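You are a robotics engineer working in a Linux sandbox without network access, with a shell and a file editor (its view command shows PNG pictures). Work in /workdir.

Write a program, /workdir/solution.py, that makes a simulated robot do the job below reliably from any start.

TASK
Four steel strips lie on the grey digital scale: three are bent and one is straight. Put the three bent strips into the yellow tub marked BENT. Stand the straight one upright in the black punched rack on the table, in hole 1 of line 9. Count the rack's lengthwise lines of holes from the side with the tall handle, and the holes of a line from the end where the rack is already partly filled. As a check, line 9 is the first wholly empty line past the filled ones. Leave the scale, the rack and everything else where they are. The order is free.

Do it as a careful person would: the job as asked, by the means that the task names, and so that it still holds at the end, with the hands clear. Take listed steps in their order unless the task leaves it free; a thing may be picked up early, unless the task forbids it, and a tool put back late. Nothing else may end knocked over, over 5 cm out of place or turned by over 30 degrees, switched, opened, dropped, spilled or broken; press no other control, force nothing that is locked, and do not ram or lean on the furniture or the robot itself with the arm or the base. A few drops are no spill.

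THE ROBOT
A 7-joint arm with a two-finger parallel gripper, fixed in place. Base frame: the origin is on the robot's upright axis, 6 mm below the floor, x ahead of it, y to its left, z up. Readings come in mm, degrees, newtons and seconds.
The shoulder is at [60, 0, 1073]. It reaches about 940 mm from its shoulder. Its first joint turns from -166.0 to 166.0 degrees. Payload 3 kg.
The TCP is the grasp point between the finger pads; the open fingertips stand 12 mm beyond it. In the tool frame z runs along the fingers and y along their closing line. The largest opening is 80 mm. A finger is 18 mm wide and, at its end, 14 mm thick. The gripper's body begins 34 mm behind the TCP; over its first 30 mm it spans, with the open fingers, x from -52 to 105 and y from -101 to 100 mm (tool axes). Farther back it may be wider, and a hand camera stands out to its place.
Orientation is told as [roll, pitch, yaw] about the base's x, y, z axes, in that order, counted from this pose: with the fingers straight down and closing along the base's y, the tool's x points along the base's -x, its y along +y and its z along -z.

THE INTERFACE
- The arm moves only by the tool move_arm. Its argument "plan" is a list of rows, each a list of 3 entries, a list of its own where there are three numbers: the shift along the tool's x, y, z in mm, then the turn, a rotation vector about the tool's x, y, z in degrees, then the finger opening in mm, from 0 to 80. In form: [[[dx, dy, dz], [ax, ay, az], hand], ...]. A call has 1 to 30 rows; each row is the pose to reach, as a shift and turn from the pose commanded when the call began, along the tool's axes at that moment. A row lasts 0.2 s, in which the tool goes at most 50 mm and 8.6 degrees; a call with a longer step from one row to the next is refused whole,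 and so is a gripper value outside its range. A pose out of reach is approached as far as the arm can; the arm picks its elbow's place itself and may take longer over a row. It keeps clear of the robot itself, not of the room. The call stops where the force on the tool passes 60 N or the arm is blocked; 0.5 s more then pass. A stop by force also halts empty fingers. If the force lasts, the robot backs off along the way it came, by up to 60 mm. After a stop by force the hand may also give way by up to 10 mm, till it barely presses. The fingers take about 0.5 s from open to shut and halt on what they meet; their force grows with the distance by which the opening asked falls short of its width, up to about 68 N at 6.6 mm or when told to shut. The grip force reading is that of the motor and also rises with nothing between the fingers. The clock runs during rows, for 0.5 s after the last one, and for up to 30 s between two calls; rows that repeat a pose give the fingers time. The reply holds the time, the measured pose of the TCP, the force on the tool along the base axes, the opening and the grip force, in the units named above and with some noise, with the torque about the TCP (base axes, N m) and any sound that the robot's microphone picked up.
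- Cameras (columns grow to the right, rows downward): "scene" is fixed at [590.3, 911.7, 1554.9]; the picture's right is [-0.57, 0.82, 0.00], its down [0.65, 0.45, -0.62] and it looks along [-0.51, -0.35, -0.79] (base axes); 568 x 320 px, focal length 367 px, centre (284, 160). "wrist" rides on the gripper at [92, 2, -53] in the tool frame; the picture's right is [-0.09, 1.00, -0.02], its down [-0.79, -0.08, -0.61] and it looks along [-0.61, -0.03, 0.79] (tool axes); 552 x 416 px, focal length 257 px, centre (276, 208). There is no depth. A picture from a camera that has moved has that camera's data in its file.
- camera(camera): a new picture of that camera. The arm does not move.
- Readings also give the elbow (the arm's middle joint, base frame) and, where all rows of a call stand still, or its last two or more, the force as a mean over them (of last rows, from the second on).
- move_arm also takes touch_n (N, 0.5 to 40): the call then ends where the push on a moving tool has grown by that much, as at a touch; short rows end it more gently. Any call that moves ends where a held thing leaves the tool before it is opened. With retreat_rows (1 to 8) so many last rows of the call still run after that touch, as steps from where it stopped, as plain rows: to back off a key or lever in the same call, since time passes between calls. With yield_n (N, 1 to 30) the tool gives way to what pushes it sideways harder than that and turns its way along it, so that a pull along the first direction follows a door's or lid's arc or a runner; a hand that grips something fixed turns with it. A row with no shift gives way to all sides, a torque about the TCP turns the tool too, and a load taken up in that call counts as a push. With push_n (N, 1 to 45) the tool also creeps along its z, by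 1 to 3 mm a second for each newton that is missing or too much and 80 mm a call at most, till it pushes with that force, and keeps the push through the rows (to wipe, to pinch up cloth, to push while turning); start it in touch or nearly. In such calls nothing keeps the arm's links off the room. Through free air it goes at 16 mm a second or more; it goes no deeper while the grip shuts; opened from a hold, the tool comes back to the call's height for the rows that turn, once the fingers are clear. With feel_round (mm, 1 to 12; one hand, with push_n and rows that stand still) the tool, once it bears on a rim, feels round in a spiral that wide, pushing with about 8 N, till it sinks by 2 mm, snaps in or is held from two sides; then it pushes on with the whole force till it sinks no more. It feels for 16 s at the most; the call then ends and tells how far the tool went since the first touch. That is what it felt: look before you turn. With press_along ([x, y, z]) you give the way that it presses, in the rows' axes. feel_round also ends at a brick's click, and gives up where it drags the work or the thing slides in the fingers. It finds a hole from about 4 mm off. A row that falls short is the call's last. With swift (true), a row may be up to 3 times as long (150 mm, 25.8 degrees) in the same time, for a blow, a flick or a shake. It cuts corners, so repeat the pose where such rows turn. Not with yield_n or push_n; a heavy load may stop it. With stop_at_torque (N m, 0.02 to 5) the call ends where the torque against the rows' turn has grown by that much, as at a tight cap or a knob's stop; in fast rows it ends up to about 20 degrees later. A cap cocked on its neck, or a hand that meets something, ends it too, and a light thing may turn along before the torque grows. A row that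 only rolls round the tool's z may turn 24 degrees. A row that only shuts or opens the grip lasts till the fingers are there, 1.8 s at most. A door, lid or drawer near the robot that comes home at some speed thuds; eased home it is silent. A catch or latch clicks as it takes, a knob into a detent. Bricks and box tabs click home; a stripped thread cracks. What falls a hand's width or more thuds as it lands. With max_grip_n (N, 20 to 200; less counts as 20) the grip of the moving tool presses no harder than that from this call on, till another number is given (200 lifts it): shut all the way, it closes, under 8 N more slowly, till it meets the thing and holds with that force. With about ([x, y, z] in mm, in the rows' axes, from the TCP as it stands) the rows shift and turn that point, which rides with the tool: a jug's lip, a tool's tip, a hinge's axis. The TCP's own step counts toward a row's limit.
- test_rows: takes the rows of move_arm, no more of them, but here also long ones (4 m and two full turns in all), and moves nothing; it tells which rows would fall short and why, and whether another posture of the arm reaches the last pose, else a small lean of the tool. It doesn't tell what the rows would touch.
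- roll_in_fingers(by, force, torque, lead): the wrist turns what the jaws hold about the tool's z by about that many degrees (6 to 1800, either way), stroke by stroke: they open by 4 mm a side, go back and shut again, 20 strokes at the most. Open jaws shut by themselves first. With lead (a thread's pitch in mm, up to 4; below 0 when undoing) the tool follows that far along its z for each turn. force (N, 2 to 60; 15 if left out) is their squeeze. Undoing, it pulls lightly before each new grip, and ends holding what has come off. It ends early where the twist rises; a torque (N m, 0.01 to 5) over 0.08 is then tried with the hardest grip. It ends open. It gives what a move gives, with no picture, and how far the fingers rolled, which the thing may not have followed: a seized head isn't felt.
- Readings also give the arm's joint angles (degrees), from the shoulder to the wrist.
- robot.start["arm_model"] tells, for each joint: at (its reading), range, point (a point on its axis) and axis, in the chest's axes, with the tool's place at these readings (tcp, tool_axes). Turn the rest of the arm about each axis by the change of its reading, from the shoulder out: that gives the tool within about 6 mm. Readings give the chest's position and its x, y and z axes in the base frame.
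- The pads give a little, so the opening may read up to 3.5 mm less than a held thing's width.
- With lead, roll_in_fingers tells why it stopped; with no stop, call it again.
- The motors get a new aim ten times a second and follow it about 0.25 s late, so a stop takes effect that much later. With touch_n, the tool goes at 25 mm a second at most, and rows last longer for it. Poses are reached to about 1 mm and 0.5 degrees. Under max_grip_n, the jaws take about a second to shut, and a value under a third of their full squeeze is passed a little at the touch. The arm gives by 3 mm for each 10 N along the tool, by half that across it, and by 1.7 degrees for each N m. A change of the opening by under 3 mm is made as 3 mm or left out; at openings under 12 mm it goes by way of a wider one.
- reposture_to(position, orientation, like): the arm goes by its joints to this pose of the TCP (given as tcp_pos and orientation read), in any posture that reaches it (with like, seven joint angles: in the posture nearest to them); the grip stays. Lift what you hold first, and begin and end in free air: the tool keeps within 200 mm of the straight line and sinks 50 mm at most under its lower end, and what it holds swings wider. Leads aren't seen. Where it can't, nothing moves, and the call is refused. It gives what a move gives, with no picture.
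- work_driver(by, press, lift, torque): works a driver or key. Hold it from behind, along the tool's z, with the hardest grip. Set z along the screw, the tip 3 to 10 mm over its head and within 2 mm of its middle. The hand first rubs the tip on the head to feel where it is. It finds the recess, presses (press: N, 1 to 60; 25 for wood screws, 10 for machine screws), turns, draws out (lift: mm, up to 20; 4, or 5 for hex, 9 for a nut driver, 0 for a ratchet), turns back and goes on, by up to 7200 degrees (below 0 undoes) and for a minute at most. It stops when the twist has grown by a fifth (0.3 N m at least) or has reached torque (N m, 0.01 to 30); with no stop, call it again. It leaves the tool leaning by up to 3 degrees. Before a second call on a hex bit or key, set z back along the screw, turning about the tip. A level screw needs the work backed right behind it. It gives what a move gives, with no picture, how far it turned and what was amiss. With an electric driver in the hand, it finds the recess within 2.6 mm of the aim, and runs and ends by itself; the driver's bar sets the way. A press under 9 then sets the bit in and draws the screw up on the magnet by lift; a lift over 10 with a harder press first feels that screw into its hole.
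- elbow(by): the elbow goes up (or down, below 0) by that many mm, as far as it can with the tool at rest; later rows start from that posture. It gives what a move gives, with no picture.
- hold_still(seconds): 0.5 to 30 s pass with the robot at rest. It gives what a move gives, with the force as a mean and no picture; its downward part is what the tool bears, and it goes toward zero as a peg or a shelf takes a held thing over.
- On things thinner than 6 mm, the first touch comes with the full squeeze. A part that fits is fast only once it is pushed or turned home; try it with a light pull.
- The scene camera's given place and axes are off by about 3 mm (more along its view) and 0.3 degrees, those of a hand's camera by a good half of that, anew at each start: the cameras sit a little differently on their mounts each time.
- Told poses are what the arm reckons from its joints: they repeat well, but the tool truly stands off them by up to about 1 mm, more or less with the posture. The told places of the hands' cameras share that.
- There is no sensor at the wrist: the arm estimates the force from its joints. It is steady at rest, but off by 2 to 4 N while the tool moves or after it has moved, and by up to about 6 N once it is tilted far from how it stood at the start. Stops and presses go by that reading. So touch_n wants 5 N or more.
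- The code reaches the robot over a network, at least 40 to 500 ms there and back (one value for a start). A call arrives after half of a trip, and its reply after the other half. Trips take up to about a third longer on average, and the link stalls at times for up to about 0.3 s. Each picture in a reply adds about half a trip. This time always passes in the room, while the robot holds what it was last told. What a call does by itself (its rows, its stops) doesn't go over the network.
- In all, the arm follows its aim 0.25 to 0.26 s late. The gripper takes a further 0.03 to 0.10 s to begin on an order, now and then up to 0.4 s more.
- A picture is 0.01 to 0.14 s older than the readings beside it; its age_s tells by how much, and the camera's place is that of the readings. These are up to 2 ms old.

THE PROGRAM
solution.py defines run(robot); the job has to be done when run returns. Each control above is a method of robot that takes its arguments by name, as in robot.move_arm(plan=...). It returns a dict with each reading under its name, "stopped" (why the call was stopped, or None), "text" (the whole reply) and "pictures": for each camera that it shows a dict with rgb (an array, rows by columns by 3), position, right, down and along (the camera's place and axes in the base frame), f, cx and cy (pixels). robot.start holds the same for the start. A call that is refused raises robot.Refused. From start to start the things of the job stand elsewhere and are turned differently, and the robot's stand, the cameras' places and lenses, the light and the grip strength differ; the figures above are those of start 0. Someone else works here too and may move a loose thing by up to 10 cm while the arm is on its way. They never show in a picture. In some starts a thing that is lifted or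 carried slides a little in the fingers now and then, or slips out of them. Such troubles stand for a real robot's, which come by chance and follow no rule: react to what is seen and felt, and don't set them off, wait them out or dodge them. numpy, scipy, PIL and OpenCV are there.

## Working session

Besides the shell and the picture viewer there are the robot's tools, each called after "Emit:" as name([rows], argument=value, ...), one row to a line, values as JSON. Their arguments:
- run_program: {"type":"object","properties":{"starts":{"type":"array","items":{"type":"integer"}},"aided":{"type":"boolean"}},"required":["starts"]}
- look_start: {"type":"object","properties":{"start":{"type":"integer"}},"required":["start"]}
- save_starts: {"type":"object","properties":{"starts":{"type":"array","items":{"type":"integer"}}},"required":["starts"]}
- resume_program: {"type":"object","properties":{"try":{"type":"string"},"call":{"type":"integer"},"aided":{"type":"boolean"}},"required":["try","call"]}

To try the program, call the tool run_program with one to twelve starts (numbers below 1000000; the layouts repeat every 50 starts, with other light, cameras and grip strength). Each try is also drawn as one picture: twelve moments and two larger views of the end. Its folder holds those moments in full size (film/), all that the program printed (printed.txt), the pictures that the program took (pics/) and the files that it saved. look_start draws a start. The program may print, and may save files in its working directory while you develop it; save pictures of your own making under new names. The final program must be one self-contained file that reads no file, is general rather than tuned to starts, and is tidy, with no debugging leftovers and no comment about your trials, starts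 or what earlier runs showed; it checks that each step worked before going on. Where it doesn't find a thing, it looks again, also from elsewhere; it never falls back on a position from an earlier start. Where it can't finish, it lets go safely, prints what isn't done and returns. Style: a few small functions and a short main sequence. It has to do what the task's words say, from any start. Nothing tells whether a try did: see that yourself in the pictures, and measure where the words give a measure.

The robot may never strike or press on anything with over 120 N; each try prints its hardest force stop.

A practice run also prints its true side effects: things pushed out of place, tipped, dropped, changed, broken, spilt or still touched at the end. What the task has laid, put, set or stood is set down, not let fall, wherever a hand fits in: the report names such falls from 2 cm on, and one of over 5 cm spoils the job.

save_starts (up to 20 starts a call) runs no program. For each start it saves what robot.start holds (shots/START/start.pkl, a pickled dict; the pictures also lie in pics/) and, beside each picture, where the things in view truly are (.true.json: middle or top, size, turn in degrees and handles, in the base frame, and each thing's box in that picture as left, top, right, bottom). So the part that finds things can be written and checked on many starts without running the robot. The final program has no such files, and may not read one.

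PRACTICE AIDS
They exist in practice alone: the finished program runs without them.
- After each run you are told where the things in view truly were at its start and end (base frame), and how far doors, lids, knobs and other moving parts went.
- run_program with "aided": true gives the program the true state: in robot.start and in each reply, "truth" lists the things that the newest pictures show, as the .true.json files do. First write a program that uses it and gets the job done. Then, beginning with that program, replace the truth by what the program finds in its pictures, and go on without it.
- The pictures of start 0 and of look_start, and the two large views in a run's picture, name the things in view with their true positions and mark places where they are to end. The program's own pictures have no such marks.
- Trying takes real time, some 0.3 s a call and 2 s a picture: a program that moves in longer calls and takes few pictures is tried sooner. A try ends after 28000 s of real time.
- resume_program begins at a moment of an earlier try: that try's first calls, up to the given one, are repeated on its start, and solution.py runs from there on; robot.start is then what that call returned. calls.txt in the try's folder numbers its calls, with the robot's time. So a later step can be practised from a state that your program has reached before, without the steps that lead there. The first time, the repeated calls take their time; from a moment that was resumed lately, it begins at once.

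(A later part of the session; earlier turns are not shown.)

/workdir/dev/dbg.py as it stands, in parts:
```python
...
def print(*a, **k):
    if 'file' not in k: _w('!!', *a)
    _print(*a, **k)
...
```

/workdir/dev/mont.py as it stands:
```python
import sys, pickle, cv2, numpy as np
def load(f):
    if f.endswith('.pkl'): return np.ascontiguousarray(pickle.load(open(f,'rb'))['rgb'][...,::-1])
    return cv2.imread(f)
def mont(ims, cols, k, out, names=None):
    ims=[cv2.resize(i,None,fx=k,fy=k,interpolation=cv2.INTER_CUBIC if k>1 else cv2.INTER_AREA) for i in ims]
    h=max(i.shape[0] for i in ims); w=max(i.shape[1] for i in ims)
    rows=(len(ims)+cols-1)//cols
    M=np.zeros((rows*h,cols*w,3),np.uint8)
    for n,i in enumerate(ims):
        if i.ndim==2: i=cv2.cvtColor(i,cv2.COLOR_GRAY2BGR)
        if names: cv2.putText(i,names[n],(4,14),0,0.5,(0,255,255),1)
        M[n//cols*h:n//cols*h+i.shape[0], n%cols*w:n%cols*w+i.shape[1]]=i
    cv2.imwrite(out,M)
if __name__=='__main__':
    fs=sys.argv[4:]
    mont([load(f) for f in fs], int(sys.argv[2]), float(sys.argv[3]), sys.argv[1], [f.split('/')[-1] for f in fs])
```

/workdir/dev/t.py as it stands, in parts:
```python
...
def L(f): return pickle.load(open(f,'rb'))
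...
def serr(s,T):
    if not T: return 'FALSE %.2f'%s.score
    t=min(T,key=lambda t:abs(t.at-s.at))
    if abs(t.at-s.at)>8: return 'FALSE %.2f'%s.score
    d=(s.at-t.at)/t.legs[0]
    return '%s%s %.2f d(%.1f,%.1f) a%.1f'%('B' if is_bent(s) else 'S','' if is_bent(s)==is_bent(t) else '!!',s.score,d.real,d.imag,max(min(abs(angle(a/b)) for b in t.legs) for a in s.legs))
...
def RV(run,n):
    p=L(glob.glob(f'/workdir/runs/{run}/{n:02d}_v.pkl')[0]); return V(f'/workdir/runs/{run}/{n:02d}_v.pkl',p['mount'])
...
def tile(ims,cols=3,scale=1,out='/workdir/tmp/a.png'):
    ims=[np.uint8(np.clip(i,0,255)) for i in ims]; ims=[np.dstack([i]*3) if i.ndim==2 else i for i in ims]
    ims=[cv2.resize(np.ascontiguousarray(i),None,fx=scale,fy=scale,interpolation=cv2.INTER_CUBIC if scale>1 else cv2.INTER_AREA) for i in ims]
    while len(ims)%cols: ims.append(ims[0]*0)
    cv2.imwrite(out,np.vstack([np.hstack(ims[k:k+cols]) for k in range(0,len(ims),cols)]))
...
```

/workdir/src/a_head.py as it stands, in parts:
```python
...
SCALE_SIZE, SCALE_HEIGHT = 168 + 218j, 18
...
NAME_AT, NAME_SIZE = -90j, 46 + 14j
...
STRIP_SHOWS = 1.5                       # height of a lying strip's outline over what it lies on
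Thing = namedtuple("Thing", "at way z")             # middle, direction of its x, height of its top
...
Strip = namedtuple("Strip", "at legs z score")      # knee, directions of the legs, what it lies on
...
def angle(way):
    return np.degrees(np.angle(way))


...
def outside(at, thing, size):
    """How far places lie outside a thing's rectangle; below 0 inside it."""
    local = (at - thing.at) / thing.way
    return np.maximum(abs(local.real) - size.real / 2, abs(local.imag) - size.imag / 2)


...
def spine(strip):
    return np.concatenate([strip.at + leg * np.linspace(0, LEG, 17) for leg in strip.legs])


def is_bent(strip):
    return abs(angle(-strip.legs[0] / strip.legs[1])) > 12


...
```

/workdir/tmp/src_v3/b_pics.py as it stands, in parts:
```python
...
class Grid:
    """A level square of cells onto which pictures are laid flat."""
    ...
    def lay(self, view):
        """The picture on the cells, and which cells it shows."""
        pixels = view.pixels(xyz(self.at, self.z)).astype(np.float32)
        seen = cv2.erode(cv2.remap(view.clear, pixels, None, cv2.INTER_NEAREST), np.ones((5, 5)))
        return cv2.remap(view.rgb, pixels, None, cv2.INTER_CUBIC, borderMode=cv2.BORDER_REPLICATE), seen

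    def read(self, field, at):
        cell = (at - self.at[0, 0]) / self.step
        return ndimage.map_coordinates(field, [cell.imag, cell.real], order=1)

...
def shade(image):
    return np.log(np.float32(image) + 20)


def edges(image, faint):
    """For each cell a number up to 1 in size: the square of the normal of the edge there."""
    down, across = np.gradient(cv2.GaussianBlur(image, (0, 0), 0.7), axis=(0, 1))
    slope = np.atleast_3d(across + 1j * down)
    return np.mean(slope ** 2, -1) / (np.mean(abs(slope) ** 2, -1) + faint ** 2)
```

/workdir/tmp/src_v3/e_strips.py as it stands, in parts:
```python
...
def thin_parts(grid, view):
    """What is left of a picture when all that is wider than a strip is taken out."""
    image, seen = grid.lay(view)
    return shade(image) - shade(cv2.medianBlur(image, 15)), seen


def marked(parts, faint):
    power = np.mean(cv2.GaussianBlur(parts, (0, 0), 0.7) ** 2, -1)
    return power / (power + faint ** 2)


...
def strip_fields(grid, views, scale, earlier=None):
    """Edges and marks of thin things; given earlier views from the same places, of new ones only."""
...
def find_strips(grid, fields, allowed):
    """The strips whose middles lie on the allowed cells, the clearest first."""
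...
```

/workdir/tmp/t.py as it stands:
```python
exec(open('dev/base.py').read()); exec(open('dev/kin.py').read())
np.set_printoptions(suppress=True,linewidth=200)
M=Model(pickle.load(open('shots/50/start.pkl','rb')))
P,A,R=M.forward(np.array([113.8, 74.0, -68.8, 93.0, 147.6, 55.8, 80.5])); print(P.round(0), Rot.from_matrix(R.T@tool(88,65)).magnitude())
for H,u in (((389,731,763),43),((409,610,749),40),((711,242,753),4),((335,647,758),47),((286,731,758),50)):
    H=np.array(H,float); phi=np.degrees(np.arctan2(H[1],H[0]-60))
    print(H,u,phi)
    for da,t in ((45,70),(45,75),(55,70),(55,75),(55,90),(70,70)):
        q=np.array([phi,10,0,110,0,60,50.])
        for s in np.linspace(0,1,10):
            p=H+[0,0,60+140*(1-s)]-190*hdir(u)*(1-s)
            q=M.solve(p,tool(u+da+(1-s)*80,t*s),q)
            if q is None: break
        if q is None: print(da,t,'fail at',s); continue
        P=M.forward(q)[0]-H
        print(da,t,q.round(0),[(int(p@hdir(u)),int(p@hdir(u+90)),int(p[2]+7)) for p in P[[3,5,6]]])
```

```bash
cd /workdir; cat src/h_plan.py src/i_job.py
```

```text
# ---------------------------------------------------------------- choosing a grasp

def hand_points(opening):
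    """Points on the underside of the fingers, the body, its plug box and the camera, in tool axes."""
    gap = opening / 2
    faces = ((-9, 9, gap, gap + 14, 12), (-10, 10, gap, gap + 19, -4), (-11, 11, gap, gap + 28, -18),
             (-26, 26, 0, 102, -34), (-60, 0, 0, 20, -42), (0, 112, 0, 40, -42))
    return np.array([(x, side * y, z) for x0, x1, y0, y1, z in faces for side in (-1, 1)
                     for x in np.linspace(x0, x1, 6) for y in np.linspace(y0, y1, 6)])


def grasp_tcp(grasp, z):
    """The TCP at which the lowest edge of the fingertips is at height z."""
    edge = [-FINGER_HALF * np.sign(grasp.tilt), 0, FINGERTIP]
    return xyz(grasp.at, z) - tool_axes(grasp.azimuth, grasp.tilt) @ edge


def room_for(bench, grasp, strip, others):
    """The least room in mm that a grasp leaves; -inf if it is out of reach or a solid is in the way."""
    tcp = grasp_tcp(grasp, strip.z)
    if not bench.arm.reaches(tcp, grasp.azimuth, grasp.tilt):
        return -np.inf
    hand = tcp + hand_points(grasp.opening) @ tool_axes(grasp.azimuth, grasp.tilt).T
    to_solids = min(np.maximum(outside(level(hand), thing, size), hand[:, 2] - thing.z).min() - 2
                    for thing, size in bench.solids() if thing.z > strip.z + 1)
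    if to_solids < -1:
        return -np.inf
    own, foreign = ((points - grasp.at) / unit(grasp.azimuth) for points in (spine(strip), others))
    footprint = complex(2 * FINGER_HALF, grasp.opening + 2 * FINGER_THICK)
    return min(grasp.opening / 2 - 2.5 - abs(own.imag[abs(own.real) < FINGER_HALF + 1]).max(),
               outside(foreign, Thing(0, 1, 0), footprint).min(initial=99) - 2.5, to_solids)


def best_grasp(bench, strip, costed):
    """The best of some (cost, grasp) pairs, and the room that it leaves."""
    others = bench.strip_points()
    rooms = [room_for(bench, grasp, strip, others) for _, grasp in costed]
    k = np.argmax([min(room, 4.5) - cost - (distance(grasp.at, bench.grasps) < 2)
                   for room, (cost, grasp) in zip(rooms, costed)])
    DBG('grasp', rooms[k], costed[k][0], costed[k][1].at.real, costed[k][1].at.imag, *costed[k][1][1:])
    return costed[k][1], rooms[k]


def middle_grasps(strip, azimuth):
    """Grasps across a strip, the cheaper the nearer they are to its middle, to upright and to this azimuth."""
    holds = [(0, unit(angle(strip.legs[0] - strip.legs[1])))] + list(product((10, 18, 26), strip.legs))
    knee = strip.at + 2 * sum(strip.legs)
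    return [(out / 12 + abs(aside) / 20 + abs(skew) / 25 + abs(tilt) / 20 + (20 - opening) / 30
             + abs(angle(end * way / unit(azimuth))) / 250,
             Grasp((strip.at + out * way if out else knee) + 1j * aside * way, angle(end * way) + skew, tilt, opening))
            for (out, way), aside, end, skew, tilt, opening
            in product(holds, (0, -2, 2), (1, -1), (0, -15, 15), (0, 18, -18), (20, 15))]


def off_knee(strip, grasp):
    """How far along a strip a grasp is from its middle."""
    return abs(((grasp.at - strip.at) / unit(grasp.azimuth)).real)


def gripped_width(strip, grasp):
    slope = abs(sum(strip.legs) / (strip.legs[0] - strip.legs[1]))
    return STRIP_WIDTH + slope * max(FINGER_HALF - off_knee(strip, grasp), 0)


# ---------------------------------------------------------------- the steps

def choose(bench, strips, bent, least=CLEAR, most_tries=2):
    """The strip of this kind to take next, if there is one."""
    def tries(strip):
        return np.sum(distance(np.array(bench.grasps), spine(strip)) < 6)

    choice = [strip for strip in strips if is_bent(strip) == bent and strip.score > least
              and tries(strip) < most_tries and not bench.tub_holds(strip.at)]
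    return max(choice, key=lambda strip: strip.score - 0.2 * tries(strip), default=None)


def hover(bench, strip, grasp):
    """Stop above a strip with the fingers ready, and see that it still lies there."""
    arm = bench.arm
    arm.opening = grasp.opening
    arm.move(grasp_tcp(grasp, max(strip.z + 55, bench.table + 85)), (grasp.azimuth, grasp.tilt))
    grid = Grid(strip.at, strip.z + STRIP_SHOWS, 50, 1)
    seen = refine_strip(grid, strip_fields(grid, [arm.picture()], bench.scale), strip)
    DBG('hover', seen.score, abs(seen.at - strip.at))
    return seen.score > 0.2


def pick(bench, strip, grasp, sink=8):
    """Come down on a strip till the fingertips touch what it lies on, or sink past it, and grip it."""
    arm, on_scale = bench.arm, abs(strip.z - bench.scale.z) < 0.1
    found_before = distance(grasp.at, bench.grasps) < 8
    bench.grasps.append(grasp.at)
    if not (hover(bench, strip, grasp) or found_before):
        raise Trouble("the strip isn't seen where it lay")
    arm.settle(grasp_tcp(grasp, (strip.z if on_scale else bench.rack.z) + 8))
    arm.lower(grasp_tcp(grasp, strip.z - sink))
    DBG('touch', arm.tcp[2] - grasp_tcp(grasp, strip.z)[2])
    if arm.tcp[2] > grasp_tcp(grasp, strip.z + 7)[2]:
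        raise Trouble("something is in the fingers' way")
    if strip.z < bench.scale.z - 1:     # pressed on the table, the fingers would ride up on a flat strip
        arm.move(arm.tcp + [0, 0, 1])
    arm.take(xyz(spine(strip).mean(), strip.z + 1), grasp.tilt, gripped_width(strip, grasp))
    if on_scale and grasp.tilt == 0:
        bench.touched_scale(arm.tcp[2] - FINGERTIP)


def pick_by_middle(bench, strip, azimuth):
    """Take a strip as near to its middle as there is room. True if the grip is there, and upright."""
    if not strip:
        raise Trouble("no strip is found that can be taken")
    bench.strips = [other for other in bench.strips if other is not strip]
    grasp, room = best_grasp(bench, strip, middle_grasps(strip, azimuth))
    if room == -np.inf:
        bench.grasps.append(strip.at)
        raise Trouble("the fingers can't get at a strip")
    pick(bench, strip, grasp)
    return off_knee(strip, grasp) < 4 and grasp.tilt == 0


def let_go(bench):
    arm = bench.arm
    arm.grip(max(arm.width + 8, 14))
    arm.rise(bench.table + 115)


def swing(bench, *stages):
    """Turn the hand between pointing down and nearly level, by (tilt, height) stages over the scale."""
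    arm, scale = bench.arm, bench.scale
    for tilt, height in stages:
        arm.move(xyz(scale.at, scale.z + height), (arm.easy_azimuth(scale.at, tilt) - 125 * (tilt == 0), tilt))


def leave_rack(bench):
    bench.arm.rise(bench.rack.z + 80)
    swing(bench, (UPRIGHT, 125), (0, 125))


def lower_to_scale(bench, height):
    """Bring the held strip level over a free place near the scale's middle, pointing at its near edge."""
    arm, scale = bench.arm, bench.scale
    places = scale.at + scale.way * Grid(5 + 5j, 0, 45, 10).at.ravel()
    place = places[np.argmax(np.minimum(distance(places, bench.strip_points()), 50) - abs(places - scale.at) / 20)]
    if arm.tilt > 40:
        leave_rack(bench)
    aim = angle(bench.near_edge), arm.load_tilt
    arm.rise(max(bench.table + 75, arm.tcp[2] + 25))
    arm.carry(place, arm.tcp[2], (arm.azimuth, arm.tilt))
    arm.carry(place, bench.table + 75, aim)
    arm.lower(xyz(level(arm.tcp), grasp_tcp(Grasp(0, *aim, 0), scale.z + height)[2]), step=4)


def tub_places(bench):
    """Places for the next strip in the tub, best first: beside the others, and within reach."""
    places = bench.tub.at + bench.tub.way * np.roll([-24, 0, 24], -bench.in_tub)
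    return sorted(places, key=lambda at: max(bench.arm.stretch(xyz(at, bench.table + 23)), MOST_STRETCH))


def carry_over_tub(bench, z):
    """Carry the held strip to the tub by the shortest way off the scale, and see that the tub is there."""
    arm, aim = bench.arm, bench.arm.aim
    arm.rise(z + 8)
    arm.carry(bench.scale.at + 70 * unit(angle(bench.tub.at - bench.scale.at)), z + 8, aim)
    for _ in range(3):
        arm.carry(tub_places(bench)[0], z, aim)
        if bench.tub_stayed():
            return
    raise Trouble("the views of the tub don't agree")


def lay_in_tub(bench):
    arm = bench.arm
    over_rim, over_floor = bench.table + FINGERTIP + np.array([TUB_HEIGHT + 4, TUB_FLOOR + 7])
    carry_over_tub(bench, over_rim)
    for at in tub_places(bench):
        if abs(at - arm.load_at) > 6:
            arm.carry(at, over_rim, arm.aim)
        arm.lower(xyz(level(arm.tcp), over_floor), step=4)
        if arm.tcp[2] < over_floor + 20:
            break
        arm.rise(over_rim)
    else:
        raise Trouble("the hand doesn't get down into the tub")
    let_go(bench)
    if not bench.tub_stayed() and not bench.tub_holds(at):
        raise Trouble("the tub isn't where the strip was laid")


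def tub_bent_strip(bench):
    strip = choose(bench, bench.locate_strips(), bent=True, most_tries=8)
    if not strip:
        strays = bench.strays(bench.tub.at)
        if sum(is_bent(s) and bench.tub_holds(s.at) and s.score > CLEAR for s in strays) >= BENT_STRIPS:
            bench.in_tub = BENT_STRIPS
            return
        strip = choose(bench, bench.strips, bent=True, least=FAINT) or choose(bench, strays, bent=True)
    if pick_by_middle(bench, strip, bench.arm.easy_azimuth(bench.tub.at)):
        lay_in_tub(bench)
        bench.in_tub += 1
    else:                               # held by a leg, it tends to roll out: move it to where there is room
        lower_to_scale(bench, 2)
        let_go(bench)


def take_by_end(bench, strip):
    """Lay the straight strip over the scale's edge, and take that end deep between the pads."""
    arm, scale, out = bench.arm, bench.scale, unit(angle(bench.near_edge))
    pick_by_middle(bench, strip, angle(out))
    arm.load[1] = 0
    lower_to_scale(bench, 6)
    arm.carry(scale.at + bench.near_edge + (OVERHANG - LEG) * out, arm.tcp[2], arm.aim)
    arm.lower(arm.tcp - [0, 0, 5])
    strip = Strip(arm.load_at, (out, -out), scale.z, 0)
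    let_go(bench)
    bench.grasps.pop()
    pick(bench, strip, Grasp(strip.at + LEG * out, angle(out), END_TILT, 20), END_SINK)
    arm.rise(arm.tcp[2] + END_SINK + 10)
    arm.move(xyz(scale.at, scale.z + 70), step=25)
    swing(bench, (0, 70), (UPRIGHT, 104))


def take_by_top(bench, foot, azimuth):
    """Take a strip that stands on its end, with the hand as it is to go into the rack."""
    arm, way, aim = bench.arm, unit(azimuth), (azimuth, UPRIGHT)
    top = max(foot[2], bench.rack.z - HOLE_DEPTH) + 2 * LEG
    tcp = xyz(level(foot) + (END_SINK + 2) * way, top) - tool_axes(*aim) @ [FINGER_HALF, 0, FINGERTIP]
    bench.grasps.append(level(foot))
    arm.opening = 20
    swing(bench, (0, 125), (UPRIGHT, 125))
    arm.move(xyz(level(tcp) - 25 * way, arm.tcp[2]), aim)
    arm.lower(tcp - xyz(25 * way, 0), step=5)
    arm.lower(tcp, step=3)
    arm.take(foot + [0, 0, LEG], END_TILT)
    arm.rise(bench.rack.z + 78)


def approach_rack(bench, azimuth):
    """Stop short of the rack with the upright strip, to see that the rack is still there."""
    arm, rack = bench.arm, bench.rack
    for offset in (-7.5 - 4j, -9 - 8j, -5 - 6j):
        arm.move(xyz(hole_places(rack, offset), rack.z + 78), (azimuth + 10, UPRIGHT), step=25)
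        if bench.sight_rack(arm.picture(), rack.at, rack.z):
            break
    else:
        bench.sightings = []
    if len(bench.sightings) < 4:
        raise Trouble("the rack isn't seen where it stood")


def feel_into_hole(bench, azimuth):
    """Lower the upright strip into the goal hole; where it bears on the plate, try beside that."""
    def pose(depth, lean=0, aside=0):
        aim = azimuth, UPRIGHT + lean
        above = xyz(bench.rack.at + 1j * aside * unit(azimuth), bench.rack.z + FREE_LENGTH - depth)
        return above - tool_axes(*aim) @ gripped, aim

    arm = bench.arm
    gripped = arm.load * [1, 0, 1] + (FREE_LENGTH - LEG) * tool_axes(0, UPRIGHT)[2]
    arm.move(*pose(-14), step=25)
    view = arm.picture()
    offsets, pixels = match_holes(view, bench.rack, find_holes(view, bench.rack.at, bench.rack.z, 140)[2], 3)
    if len(offsets) < 15:
        bench.sightings = []
        raise Trouble("the rack isn't seen where it stood")
    bench.rack = adjust(bench.rack, bench.sightings + [(view, offsets, pixels)])[0]
    DBG('rack at', bench.rack.at.real, bench.rack.at.imag, angle(bench.rack.along), bench.rack.z, len(offsets), *gripped)

    depth = -6
    for lean, aside in FEELS:
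        arm.settle(*pose(min(depth, 0) - 4, lean, aside))
        DBG_peek(arm)
        arm.lower(pose(8, lean, aside)[0])
        if arm.tcp[2] < pose(5, lean, aside)[0][2]:
            arm.lower(pose(HOLE_DEPTH + 2, lean, aside)[0], step=2)
        depth = pose(0, lean, aside)[0][2] - arm.tcp[2]
        DBG('depth', lean, aside, depth)
        DBG_peek(arm)
        if depth > HOLE_DEPTH - 15:
            return
        arm.move(*pose(min(depth, 0) - 4, lean, aside), step=8)
    raise Trouble("the strip doesn't go into the hole")


def rack_straight_strip(bench):
    arm, azimuth = bench.arm, angle(bench.rack.along + 1.05 * bench.rack.across)
    strip = choose(bench, bench.locate_strips(), bent=False, most_tries=8)
    foot = None if strip else bench.standing_strip()
    if foot is not None:
        take_by_top(bench, foot, azimuth + 10)
    else:
        strip = (strip or choose(bench, bench.strays(bench.rack.at), bent=False)
                 or choose(bench, bench.strips, bent=False, least=FAINT))
        if not strip and bench.new_in_goal_hole():
            bench.in_rack = True
            return
        take_by_end(bench, strip)
    approach_rack(bench, azimuth)
    feel_into_hole(bench, azimuth)
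    arm.grip(14)
    arm.move(arm.tcp + xyz(-25 * unit(azimuth), 8), step=8)
    leave_rack(bench)
    bench.in_rack = bench.new_in_goal_hole()
    if not bench.in_rack:
        raise Trouble("the strip isn't seen standing in its hole")


def get_clear(bench):
    """After a step that failed: put down what is held, and raise the hand."""
    arm = bench.arm
    if arm.holding:
        lower_to_scale(bench, 2)
        let_go(bench)
    elif bench.scale:
        if arm.opening == 0:
            arm.grip(14)
        arm.rise(bench.table + 130)
        if arm.tilt > 40:
            leave_rack(bench)


def persist(bench, step, done):
    """Repeat a step till its part of the job is done; after a failure get clear and start afresh."""
    failures = Counter()

    def works(action):
        try:
            action(bench)
            return True
        except (Trouble, bench.arm.robot.Refused) as trouble:
            print(f"A step didn't work: {trouble}.")
            failures[str(trouble)] += 1

    while not done() and max(failures.values(), default=0) < 5 and len(bench.grasps) < 25:
        if not (works(Bench.survey) and works(step)) and not any(works(get_clear) for _ in range(3)):
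            return


def run(robot):
    bench = Bench(Arm(robot, unhook(robot)))
    persist(bench, tub_bent_strip, lambda: bench.in_tub >= BENT_STRIPS)
    persist(bench, rack_straight_strip, lambda: bench.in_rack)
    if bench.in_tub < BENT_STRIPS:
        print(f"Not done: only {bench.in_tub} of the {BENT_STRIPS} bent strips are known to be in the tub.")
    if not bench.in_rack:
        print("Not done: the straight strip isn't known to stand in hole 1 of line 9.")
    DBG_end(bench)
```

```bash
cd /workdir; cat dev/t.py dev/sub.py dev/mk.sh dev/build.py; cat tmp/ev.py tmp/prep.py; nproc
```

```text
import sys, glob, pickle, json, time
sys.path.insert(0,'/workdir/dev')
from mont import mont
LOG=[]
def DBG(*a): LOG.append([round(float(x),2) if not isinstance(x,str) else x for x in a])
for f in sorted(glob.glob('/workdir/src/*.py')): exec(compile(open(f).read(),f,'exec'))
np.set_printoptions(suppress=True,linewidth=200)
def L(f): return pickle.load(open(f,'rb'))
TRUTH={}
for s in [int(d) for d in __import__("os").listdir("/workdir/shots") if int(d)<50]:
    TRUTH[s]=json.load(open(f'/workdir/shots/{s}/pics/000_scene.true.json'))['things']
def true(s,name):
    return [Thing(complex(*t.get('centre',t.get('top'))[:2]),unit(t['yaw']),t['foot_top_z'][1] if 'foot_top_z' in t else t['top'][2]+43) for t in TRUTH[s%50] if t['name']==name]
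def V(f,mount=None):
    p=L(f); v=View(p,p['R'],np.zeros(6) if mount is None else mount); v.hide_fingers(p['tcp'],p['width']); return v
def pop():
    x=list(LOG); LOG.clear(); return x
def err(a,b,sym=360):
    return None if a is None else (np.round(a.at-b.at,1), round((float(angle(a.way/b.way))+sym/2)%sym-sym/2,1), round(float(a.z-b.z),1))
import os
MOUNT=L('/workdir/tmp/mount.pkl') if os.path.exists('/workdir/tmp/mount.pkl') else {}
def VV(s,n,d=None):
    return V(glob.glob(f'/workdir/runs/{d or ("006" if s==50 else "007")}_start{s}/{n}_*')[0],MOUNT.get(s))
def tstrips(T):
    out=[]
    for b in T:
        if b['name'] not in ('bent strip','fallen strip'): continue
        c=complex(*b['centre'][:2]); w=unit(b['yaw'])
        if b['name']=='bent strip':
            half=np.degrees(np.arcsin((b['size'][1]-4.7)/32)); out.append(Strip(c-(b['size'][1]/2-2.4)*1j*w,(w*unit(half),-w*unit(-half)),b['foot_top_z'][0],1))
        else: out.append(Strip(c,(w,-w),b['foot_top_z'][0],1))
    return out
def serr(s,T):
    if not T: return 'FALSE %.2f'%s.score
    t=min(T,key=lambda t:abs(t.at-s.at))
    if abs(t.at-s.at)>8: return 'FALSE %.2f'%s.score
    d=(s.at-t.at)/t.legs[0]
    return '%s%s %.2f d(%.1f,%.1f) a%.1f'%('B' if is_bent(s) else 'S','' if is_bent(s)==is_bent(t) else '!!',s.score,d.real,d.imag,max(min(abs(angle(a/b)) for b in t.legs) for a in s.legs))
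def draw(g,view,strips):
    im,seen=g.lay(view); im=np.ascontiguousarray((im*seen[...,None])[...,::-1])
    for s in strips:
        for l in s.legs:
            a,b=((p-g.at[0,0])/g.step*8 for p in (s.at,s.at+32*l))
            cv2.line(im,(int(a.real),int(a.imag)),(int(b.real),int(b.imag)),(0,0,255) if is_bent(s) else (0,255,0),1,cv2.LINE_AA,3)
    return np.ascontiguousarray(im[::-1])
def RV(run,n):
    p=L(glob.glob(f'/workdir/runs/{run}/{n:02d}_v.pkl')[0]); return V(f'/workdir/runs/{run}/{n:02d}_v.pkl',p['mount'])
def show(run,ns,cols=3,scale=1,crop=None,out='/workdir/tmp/a.png'):
    ims=[RV(run,n).rgb[...,::-1] for n in ns]
    if crop: ims=[i[crop[1]:crop[3],crop[0]:crop[2]] for i in ims]
    tile(ims,cols,scale,out)
def tile(ims,cols=3,scale=1,out='/workdir/tmp/a.png'):
    ims=[np.uint8(np.clip(i,0,255)) for i in ims]; ims=[np.dstack([i]*3) if i.ndim==2 else i for i in ims]
    ims=[cv2.resize(np.ascontiguousarray(i),None,fx=scale,fy=scale,interpolation=cv2.INTER_CUBIC if scale>1 else cv2.INTER_AREA) for i in ims]
    while len(ims)%cols: ims.append(ims[0]*0)
    cv2.imwrite(out,np.vstack([np.hstack(ims[k:k+cols]) for k in range(0,len(ims),cols)]))
def surveys(pattern='0[01][09]_*'):
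    """(run, start, three snaps) for each look at the scale's strips."""
    for d in sorted(glob.glob('/workdir/runs/'+pattern)):
        if not os.path.exists(d+'/log.txt'): continue
        ls=open(d+'/log.txt').read().splitlines(); sn=[]
        for a,b in zip(ls,ls[1:]):
            if a.startswith('snap'): sn.append(int(a.split()[1]))
            if a.strip().startswith('scale ') and b.strip().startswith('strips'): yield d.split('/')[-1],int(d.split('start')[1]),sn[-3:]
def tscale(s):
    t=true(s,'digital scale')[0]; return t._replace(way=-t.way)
def uprights(pattern='0*'):
    """(run, snap) of pictures taken with a strip held upright."""
    for d in sorted(glob.glob('/workdir/runs/'+pattern)):
        for f in sorted(glob.glob(d+'/*_v.pkl')):
            p=L(f)
            if p['R'][2,0]>0.8 and 2<p['width']<6: yield d.split('/')[-1],int(f.split('/')[-1][:-6]),p
def pairs(run,new):
    views=[RV(run,n) for n in new]; m=views[0].mount
    ls=open(f'/workdir/runs/{run}/log.txt').read().split('grasp')[0]
    old=[RV(run,n) for n in range(ls.count('snap'))]
    for o in old: o.mount=m
    return views,[min(old,key=lambda o:np.linalg.norm(o.eye-v.eye)) for v in views]
def lrack(run):
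    x,y,a,z=map(float,[l for l in open(f'/workdir/runs/{run}/log.txt') if 'rack at' in l][-1].split()[2:6]); return Rack(complex(x,y),unit(a)*12.8,unit(a+90)*9.7,z)
def nsnaps(run): return len(glob.glob(f'/workdir/runs/{run}/*_v.pkl'))
XT={11:(112+744j,22,799),12:(28+723j,47,793)}
def ttub(s):
    s%=50
    if s in XT: return Thing(XT[s][0],unit(XT[s][1]),XT[s][2])
    t=true(s,'reject tub'); return t[0] if t else None
def tubsnaps(pattern='0*'):
    for d in sorted(glob.glob('/workdir/runs/'+pattern)):
        if not os.path.exists(d+'/log.txt'): continue
        ls=open(d+'/log.txt').read().splitlines()
        for a,b in zip(ls,ls[1:]):
            if a.startswith('snap') and b.strip().startswith('tub '): yield d.split('/')[-1],int(d.split('start')[1]),int(a.split()[1])
def sub(f,a,b):
    f='/workdir/src/'+f; s=open(f).read(); assert s.count(a)>=1,(f,a); open(f,'w').write(s.replace(a,b))
def between(f,a,b,new):
    f='/workdir/src/'+f; s=open(f).read(); i=s.index(a); j=s.index(b,i) if b else len(s); open(f,'w').write(s[:i]+new+s[j:])
#!/bin/bash
# usage: mk.sh "0" "4 slip1" ...
export OMP_NUM_THREADS=1 OPENBLAS_NUM_THREADS=1
cd /workdir; python3 dev/build.py $B || exit
printf '%s\n' "$@" | xargs -P2 -I{} bash -c 'python3 dev/mock.py {} > "tmp/m_{}.txt" 2>&1'
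for s in "$@"; do echo "== $s: unreachable $(grep -c UNREACH "tmp/m_$s.txt")"; grep -v UNREACH "tmp/m_$s.txt" | cut -c1-220 | tail -${TAIL:-6}; done
import glob,sys
src=''.join(open(f).read() for f in sorted(glob.glob('/workdir/src/*.py')))
if 'final' in sys.argv: src=''.join(l for l in src.splitlines(True) if 'DBG' not in l)
else: src+='\n\n'+open('/workdir/dev/dbg.py').read()
if 'inject' in sys.argv: src+=open('/workdir/dev/inject.py').read()
compile(src,'solution.py','exec'); open('/workdir/solution.py','w').write(src); print(len(src.splitlines()),'lines')
exec(open('dev/t.py').read())
from multiprocessing import Pool
cv2.setNumThreads(1)
def one(d):
    r,ns,m,sc,T=d; sc=Thing(*sc); T=[Strip(*t) for t in T]; vs=[RV(r,n) for n in ns]
    for v in vs: v.mount=m
    grid=Grid(sc.at,sc.z+STRIP_SHOWS,165,1)
    return [(round(s.score,2),r[4:],ns[0],serr(s,T),np.round((s.at-sc.at)/sc.way).item()) for s in find_strips(grid,strip_fields(grid,vs,sc),outside(grid.at,sc,SCALE_SIZE)<-2)]
A=sum(Pool(2).map(one,L('tmp/surv.pkl')),[])
good=sorted(a for a in A if 'FALSE' not in a[3]); bad=sorted((a for a in A if 'FALSE' in a[3]),key=lambda a:-a[0])
print(len(good),'found; wrong kind',sum('!!' in a[3] for a in good))
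for a in good[:9]: print(*a[1:])
print('false',[(a[0],a[1],a[4]) for a in bad[:6]])
exec(open('dev/t.py').read())
def alltruth(s):
    T={}
    for f in glob.glob('shots/*/pics/*.true.json'):
        if int(f.split('/')[1])%50==s%50:
            for t in json.load(open(f))['things']: T[(t['name'],tuple(np.round(np.array(t.get('centre',[0]))/5)))]=t
    out=[]
    for x in tstrips(T.values()):
        if all(abs(x.at-o.at)>5 for o in out): out.append(x)
    return out
import collections
C=collections.Counter(); D=[]
for r,s,ns in surveys('0[012][0-46-9]_*'):
    C[r]+=1
    lim={'026_start20':1,'024_start12':1,'010_start154':1,'017_start109':1,'009_start59':3}.get(r,4 if s%50 in(1,2) or s in (16,17,11,57) else 2)
    if C[r]>lim or r.startswith('011'): continue
    l=[l for l in open(f'runs/{r}/log.txt') if 'scale at' in l][0].split(); at=complex(float(l[2]),float(l[3]))
    vs=[RV(r,n) for n in ns]; m=RV(r,nsnaps(r)-1).mount
    for v in vs: v.mount=m
    D.append((r,ns,m,tuple(find_scale(vs,at,lrack(r).z-32,260)),[tuple(x) for x in alltruth(s)]))
pickle.dump(D,open('tmp/surv.pkl','wb')); print(len(D),[(d[0],len(d[4])) for d in D if len(d[4])!=4])
2
```

```bash
cd /workdir; time OMP_NUM_THREADS=1 python3 tmp/ev.py; python3 - <<'E'
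exec(open('dev/t.py').read())
D=L('tmp/surv.pkl')
for d in D:
    r,ns,m,sc,T=d
    if int(r.split('start')[1])%50 in (1,2): print(r,ns,np.round(sc[0]),len(T))
E
```

```text
172 found; wrong kind 8
start1 12 B 0.13 d(-1.2,2.8) a16.8 (-77-2j)
start2 12 S!! 0.23 d(3.5,6.4) a18.6 (81+38j)
start2 24 S!! 0.23 d(0.1,7.3) a18.7 (82+36j)
start2 18 S!! 0.24 d(3.0,6.8) a17.9 (80+39j)
start2 24 S!! 0.25 d(2.6,5.5) a17.6 (80+39j)
start2 6 S!! 0.26 d(-0.2,6.5) a17.3 (82+36j)
start2 12 S!! 0.27 d(3.5,5.6) a17.9 (80+39j)
start2 6 S!! 0.28 d(3.5,5.9) a18.6 (80+39j)
start2 18 S!! 0.28 d(2.3,5.8) a18.4 (80+39j)
false [(np.float64(0.32), 'start1', (-72+7j)), (np.float64(0.3), 'start59', (17+1j)), (np.float64(0.3), 'start59', (16-1j)), (np.float64(0.27), 'start1', (-73+6j)), (np.float64(0.24), 'start1', (-0+99j)), (np.float64(0.24), 'start16', (-1+99j))]
016_start1 [6, 7, 8] (575+246j) 4
016_start1 [12, 13, 14] (575+246j) 4
016_start1 [18, 19, 20] (575+246j) 4
016_start1 [27, 28, 29] (573+246j) 4
016_start2 [6, 7, 8] (228+562j) 4
016_start2 [12, 13, 14] (227+562j) 4
016_start2 [18, 19, 20] (228+562j) 4
016_start2 [24, 25, 26] (228+562j) 4
017_start2 [6, 7, 8] (228+561j) 4
017_start2 [12, 13, 14] (227+561j) 4
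017_start2 [18, 19, 20] (228+561j) 4
017_start2 [24, 25, 26] (228+561j) 4
real	1m19.220s
user	2m13.145s
sys	0m6.429s
```

```bash
cd /workdir; cat > tmp/rim.py <<'E'
exec(open('dev/t.py').read())
D=L('tmp/surv.pkl')
ims=[]
for d in D:
    r,ns,m,sc,T=d
    if (r,ns[0]) not in (('016_start1',12),('016_start2',12)): continue
    sc=Thing(*sc); T=[Strip(*t) for t in T]; vs=[RV(r,n) for n in ns]
    for v in vs: v.mount=m
    t=max(T,key=lambda t:outside(t.at,sc,SCALE_SIZE))
    print(r,np.round((t.at-sc.at)/sc.way,1),[round(angle(l/sc.way)) for l in t.legs])
    grid=Grid(t.at,sc.z+STRIP_SHOWS,50,1)
    for v in vs: ims.append(grid.lay(v)[0][::-1,:,::-1])
    e,mk=strip_fields(grid,vs,sc)
    ims+= [abs(e)[::-1]*255]
    for v in vs: ims.append((thin_parts(grid,v)[0]*300+128)[::-1,:,::-1])
    ims+= [mk[::-1]*255]
tile(ims,4,3)
E
python3 tmp/rim.py
```

```text
016_start1 (-79.5-3.3j) [-89, 57]
016_start2 (86.3+41.1j) [143, -71]
```

View /workdir/tmp/a.png

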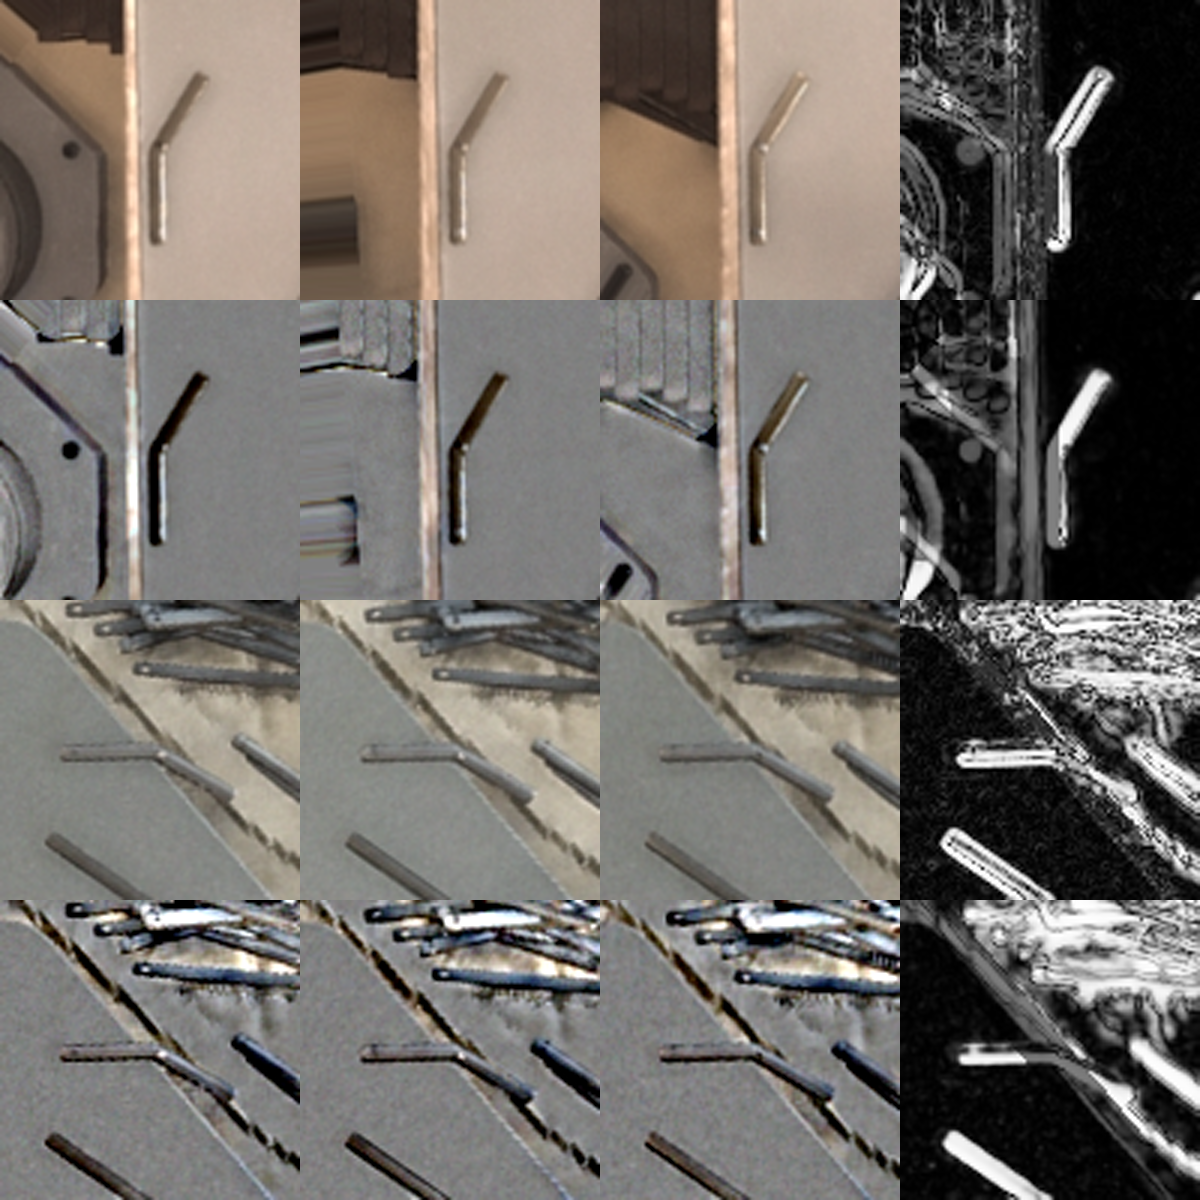

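```bash
cd /workdir; cp -r src tmp/src_v4; cat > tmp/ev2.py <<'E'
exec(open('dev/t.py').read())
from multiprocessing import Pool
cv2.setNumThreads(1)
VAR=sys.argv[1]
def scale_lines(at, scale):
    local, out = (at - scale.at) / scale.way, outside(at, scale, SCALE_SIZE)
    rim = (out > LO) & (out < HI)
    sides = rim & (abs(local.real) > SCALE_SIZE.real / 2 - 7)
    name = outside(at - NAME_AT * scale.way, scale, NAME_SIZE) < 0
    return np.select([sides, rim | name], [1, -1]) * scale.way ** 2
def rim_part(grid, parts, scale):
    local = (grid.at - scale.at) / scale.way
    band = abs(outside(grid.at, scale, SCALE_SIZE)) < 12
    l = local[band]
    side = abs(l.real) - SCALE_SIZE.real / 2 > abs(l.imag) - SCALE_SIZE.imag / 2
    t = np.linspace(-0.42, 0.42, 15)[:, None]
    along = scale.at + scale.way * np.where(side, l.real + 1j * t * SCALE_SIZE.imag, 1j * l.imag + t * SCALE_SIZE.real)
    out = np.zeros_like(parts)
    for c in range(3): out[band, c] = np.median(grid.read(parts[..., c], along), 0)
    return out
def strip_fields(grid, views, scale, earlier=None):
    edge, mark, count = 0, 0, 0
    for k, view in enumerate(views):
        image, seen = grid.lay(view)
        back = cv2.medianBlur(image, 15)
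        if 'c' in VAR:
            local=(grid.at-scale.at)/scale.way
            cl=np.clip(local.real,-75,75)+1j*np.clip(local.imag,-100,100)
            at=np.where(outside(grid.at,scale,SCALE_SIZE)<0,scale.at+scale.way*cl,grid.at)
            cell=(at-grid.at[0,0])/grid.step
            back=cv2.remap(back,np.float32(cell.real),np.float32(cell.imag),cv2.INTER_LINEAR)
        parts = shade(image) - shade(back)
        if 'm' in VAR: parts = parts - rim_part(grid, parts, scale)
        count = count + seen
        edge, mark = edge + seen * edges(parts, 0.025), mark + seen * marked(parts, 0.06)
    lines = scale_lines(grid.at, scale)
    edge, mark = edge - 0.8 * lines * np.maximum((edge * np.conj(lines)).real, 0), mark * (1 - abs(lines) / 2)
    return edge / np.maximum(count, 1), mark / np.maximum(count, 1)
LO,HI=map(float,sys.argv[2:4])
def one(d):
    r,ns,m,sc,T=d; sc=Thing(*sc); T=[Strip(*t) for t in T]; vs=[RV(r,n) for n in ns]
    for v in vs: v.mount=m
    grid=Grid(sc.at,sc.z+STRIP_SHOWS,165,1)
    S=find_strips(grid,strip_fields(grid,vs,sc),outside(grid.at,sc,SCALE_SIZE)<5)
    return [(round(float(s.score),2),r[4:],ns[0],serr(s,T),np.round((s.at-sc.at)/sc.way).item(),round(float(outside(spine(s).mean(),sc,SCALE_SIZE)),1),'SB'[int(is_bent(s))]) for s in S]
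A=sum(Pool(2).map(one,L('tmp/surv.pkl')),[])
good=sorted((a for a in A if 'FALSE' not in a[3]),key=lambda a:a[0]); bad=sorted((a for a in A if 'FALSE' in a[3]),key=lambda a:-a[0])
print(sys.argv[1:],len(good),'found; wrong kind',sum('!!' in a[3] for a in good))
for a in good[:13]: print(*a[1:])
print('false',[(a[0],a[1],*a[4:]) for a in bad[:8]])
E
export OMP_NUM_THREADS=1; python3 tmp/ev2.py x -2.5 7; python3 tmp/ev2.py m 0 0;  python3 tmp/ev2.py cm 0 0; python3 tmp/ev2.py cm -1.5 2.5
```

```text
['x', '-2.5', '7'] 174 found; wrong kind 0
start2 18 B 0.32 d(-3.6,6.7) a10.6 (86+35j) -0.6 B
start5 12 B 0.33 d(0.5,3.2) a9.2 (30+47j) -56.8 B
start2 24 B 0.34 d(-3.9,6.5) a10.6 (86+35j) -0.4 B
start109 12 B 0.35 d(3.2,-0.8) a2.3 (3+58j) -51.5 B
start2 6 B 0.35 d(-3.3,1.1) a6.1 (88+38j) 0.2 B
start5 6 B 0.35 d(-5.2,5.4) a15.3 (31+41j) -55.9 B
start27 6 B 0.36 d(0.8,0.9) a3.2 (63-17j) -20.9 B
start2 24 B 0.36 d(-4.8,5.2) a8.7 (86+35j) -0.6 B
start2 12 B 0.36 d(-0.9,1.9) a3.2 (87+39j) -1.2 B
start118 12 B 0.38 d(0.5,0.3) a4.5 (-8+53j) -60.4 B
start2 6 B 0.38 d(-5.4,5.2) a9.1 (87+34j) 0.1 B
start2 12 B 0.38 d(-4.4,5.5) a10.1 (86+34j) -0.2 B
start2 18 B 0.38 d(-5.5,5.2) a8.5 (87+34j) -0.0 B
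false [(0.54, 'start16', (94-19j), 10.8, 'S'), (0.53, 'start16', (94-17j), 10.9, 'S'), (0.52, 'start11', (97+33j), 12.4, 'S'), (0.51, 'start140', (98-10j), 15.1, 'S'), (0.51, 'start16', (94-16j), 10.7, 'S'), (0.5, 'start104', (98+41j), 13.8, 'S'), (0.49, 'start147', (98+104j), 12.5, 'S'), (0.48, 'start140', (95+6j), 12.8, 'B')]
['m', '0', '0'] 170 found; wrong kind 3
start2 24 S!! 0.30 d(0.2,7.3) a18.3 (82+37j) -1.7 S
start5 12 B 0.33 d(0.5,3.2) a9.2 (30+47j) -56.8 B
start2 12 S!! 0.34 d(3.3,5.5) a17.9 (80+39j) -3.7 S
start109 12 B 0.35 d(3.2,-0.8) a2.3 (3+58j) -51.5 B
start5 6 B 0.35 d(-5.2,5.4) a15.3 (31+41j) -55.9 B
start118 12 B 0.38 d(0.5,0.3) a4.5 (-8+53j) -60.4 B
start59 11 B 0.39 d(2.1,0.2) a3.1 (4+59j) -50.9 B
start118 6 B 0.39 d(1.7,-1.5) a3.3 (-10+52j) -61.5 B
start59 6 B 0.40 d(1.7,0.2) a1.7 (4+59j) -50.4 B
start109 6 B 0.40 d(3.5,-1.1) a2.1 (4+58j) -51.6 B
start17 12 B 0.40 d(1.2,0.0) a2.5 (-11+57j) -51.6 B
start17 18 B 0.40 d(0.6,0.1) a1.2 (-11+57j) -51.0 B
start2 6 B 0.41 d(-4.2,5.0) a8.6 (86+34j) -0.7 B
false [(0.58, 'start20', (90-9j), 7.5, 'B'), (0.56, 'start109', (91-43j), 7.9, 'S'), (0.55, 'start59', (-87+64j), 2.9, 'S'), (0.54, 'start16', (-28-112j), 2.9, 'S'), (0.53, 'start59', (-87+62j), 2.9, 'S'), (0.53, 'start104', (94+33j), 11.8, 'S'), (0.53, 'start11', (86+112j), 2.8, 'B'), (0.53, 'start17', (88+63j), 3.8, 'S')]
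['cm', '0', '0'] 171 found; wrong kind 0
start5 12 B 0.33 d(0.5,3.2) a9.2 (30+47j) -56.8 B
start109 12 B 0.35 d(3.2,-0.8) a2.3 (3+58j) -51.5 B
start5 6 B 0.35 d(-5.2,5.4) a15.3 (31+41j) -55.9 B
start118 12 B 0.38 d(0.5,0.3) a4.5 (-8+53j) -60.4 B
start59 11 B 0.39 d(2.1,0.2) a3.1 (4+59j) -50.9 B
start118 6 B 0.39 d(1.7,-1.5) a3.3 (-10+52j) -61.5 B
start59 6 B 0.40 d(1.7,0.2) a1.7 (4+59j) -50.4 B
start109 6 B 0.40 d(3.5,-1.1) a2.1 (4+58j) -51.6 B
start17 12 B 0.40 d(1.2,0.0) a2.5 (-11+57j) -51.6 B
start17 18 B 0.40 d(0.6,0.1) a1.2 (-11+57j) -51.0 B
start2 24 B 0.41 d(0.5,1.1) a3.6 (86+42j) -2.3 B
start17 6 B 0.42 d(-0.8,-0.8) a6.5 (-13+58j) -50.4 B
start27 12 B 0.43 d(0.5,1.3) a3.2 (63-16j) -21.2 B
false [(0.58, 'start20', (90-9j), 7.5, 'B'), (0.56, 'start109', (91-43j), 7.9, 'S'), (0.55, 'start59', (-87+64j), 2.9, 'S'), (0.54, 'start16', (-28-112j), 3.0, 'S'), (0.53, 'start59', (-87+61j), 3.0, 'S'), (0.53, 'start104', (94+33j), 11.8, 'S'), (0.52, 'start11', (85+112j), 2.6, 'B'), (0.52, 'start16', (94+117j), 8.8, 'S')]
['cm', '-1.5', '2.5'] 174 found; wrong kind 0
start5 12 B 0.33 d(0.5,3.2) a9.2 (30+47j) -56.8 B
start27 6 B 0.35 d(0.7,1.5) a7.9 (63-16j) -21.0 B
start109 12 B 0.35 d(3.2,-0.8) a2.3 (3+58j) -51.5 B
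start5 6 B 0.35 d(-5.2,5.4) a15.3 (31+41j) -55.9 B
start118 12 B 0.38 d(0.5,0.3) a4.5 (-8+53j) -60.4 B
start59 11 B 0.39 d(2.1,0.2) a3.1 (4+59j) -50.9 B
start118 6 B 0.39 d(1.7,-1.5) a3.3 (-10+52j) -61.5 B
start2 18 B 0.39 d(-5.2,5.3) a9.0 (87+35j) -0.3 B
start59 6 B 0.40 d(1.7,0.2) a1.7 (4+59j) -50.4 B
start2 6 B 0.40 d(-4.6,4.8) a7.7 (87+34j) -0.5 B
start109 6 B 0.40 d(3.5,-1.1) a2.1 (4+58j) -51.6 B
start17 12 B 0.40 d(1.2,0.0) a2.5 (-11+57j) -51.6 B
start17 18 B 0.40 d(0.6,0.1) a1.2 (-11+57j) -51.0 B
false [(0.56, 'start109', (92-45j), 9.1, 'S'), (0.56, 'start109', (91-43j), 8.0, 'S'), (0.56, 'start20', (89-10j), 7.7, 'B'), (0.54, 'start59', (93-45j), 9.7, 'S'), (0.54, 'start59', (90-44j), 7.6, 'B'), (0.54, 'start17', (100-35j), 16.5, 'S'), (0.53, 'start104', (94+41j), 12.3, 'B'), (0.53, 'start109', (90-46j), 7.9, 'S')]
```

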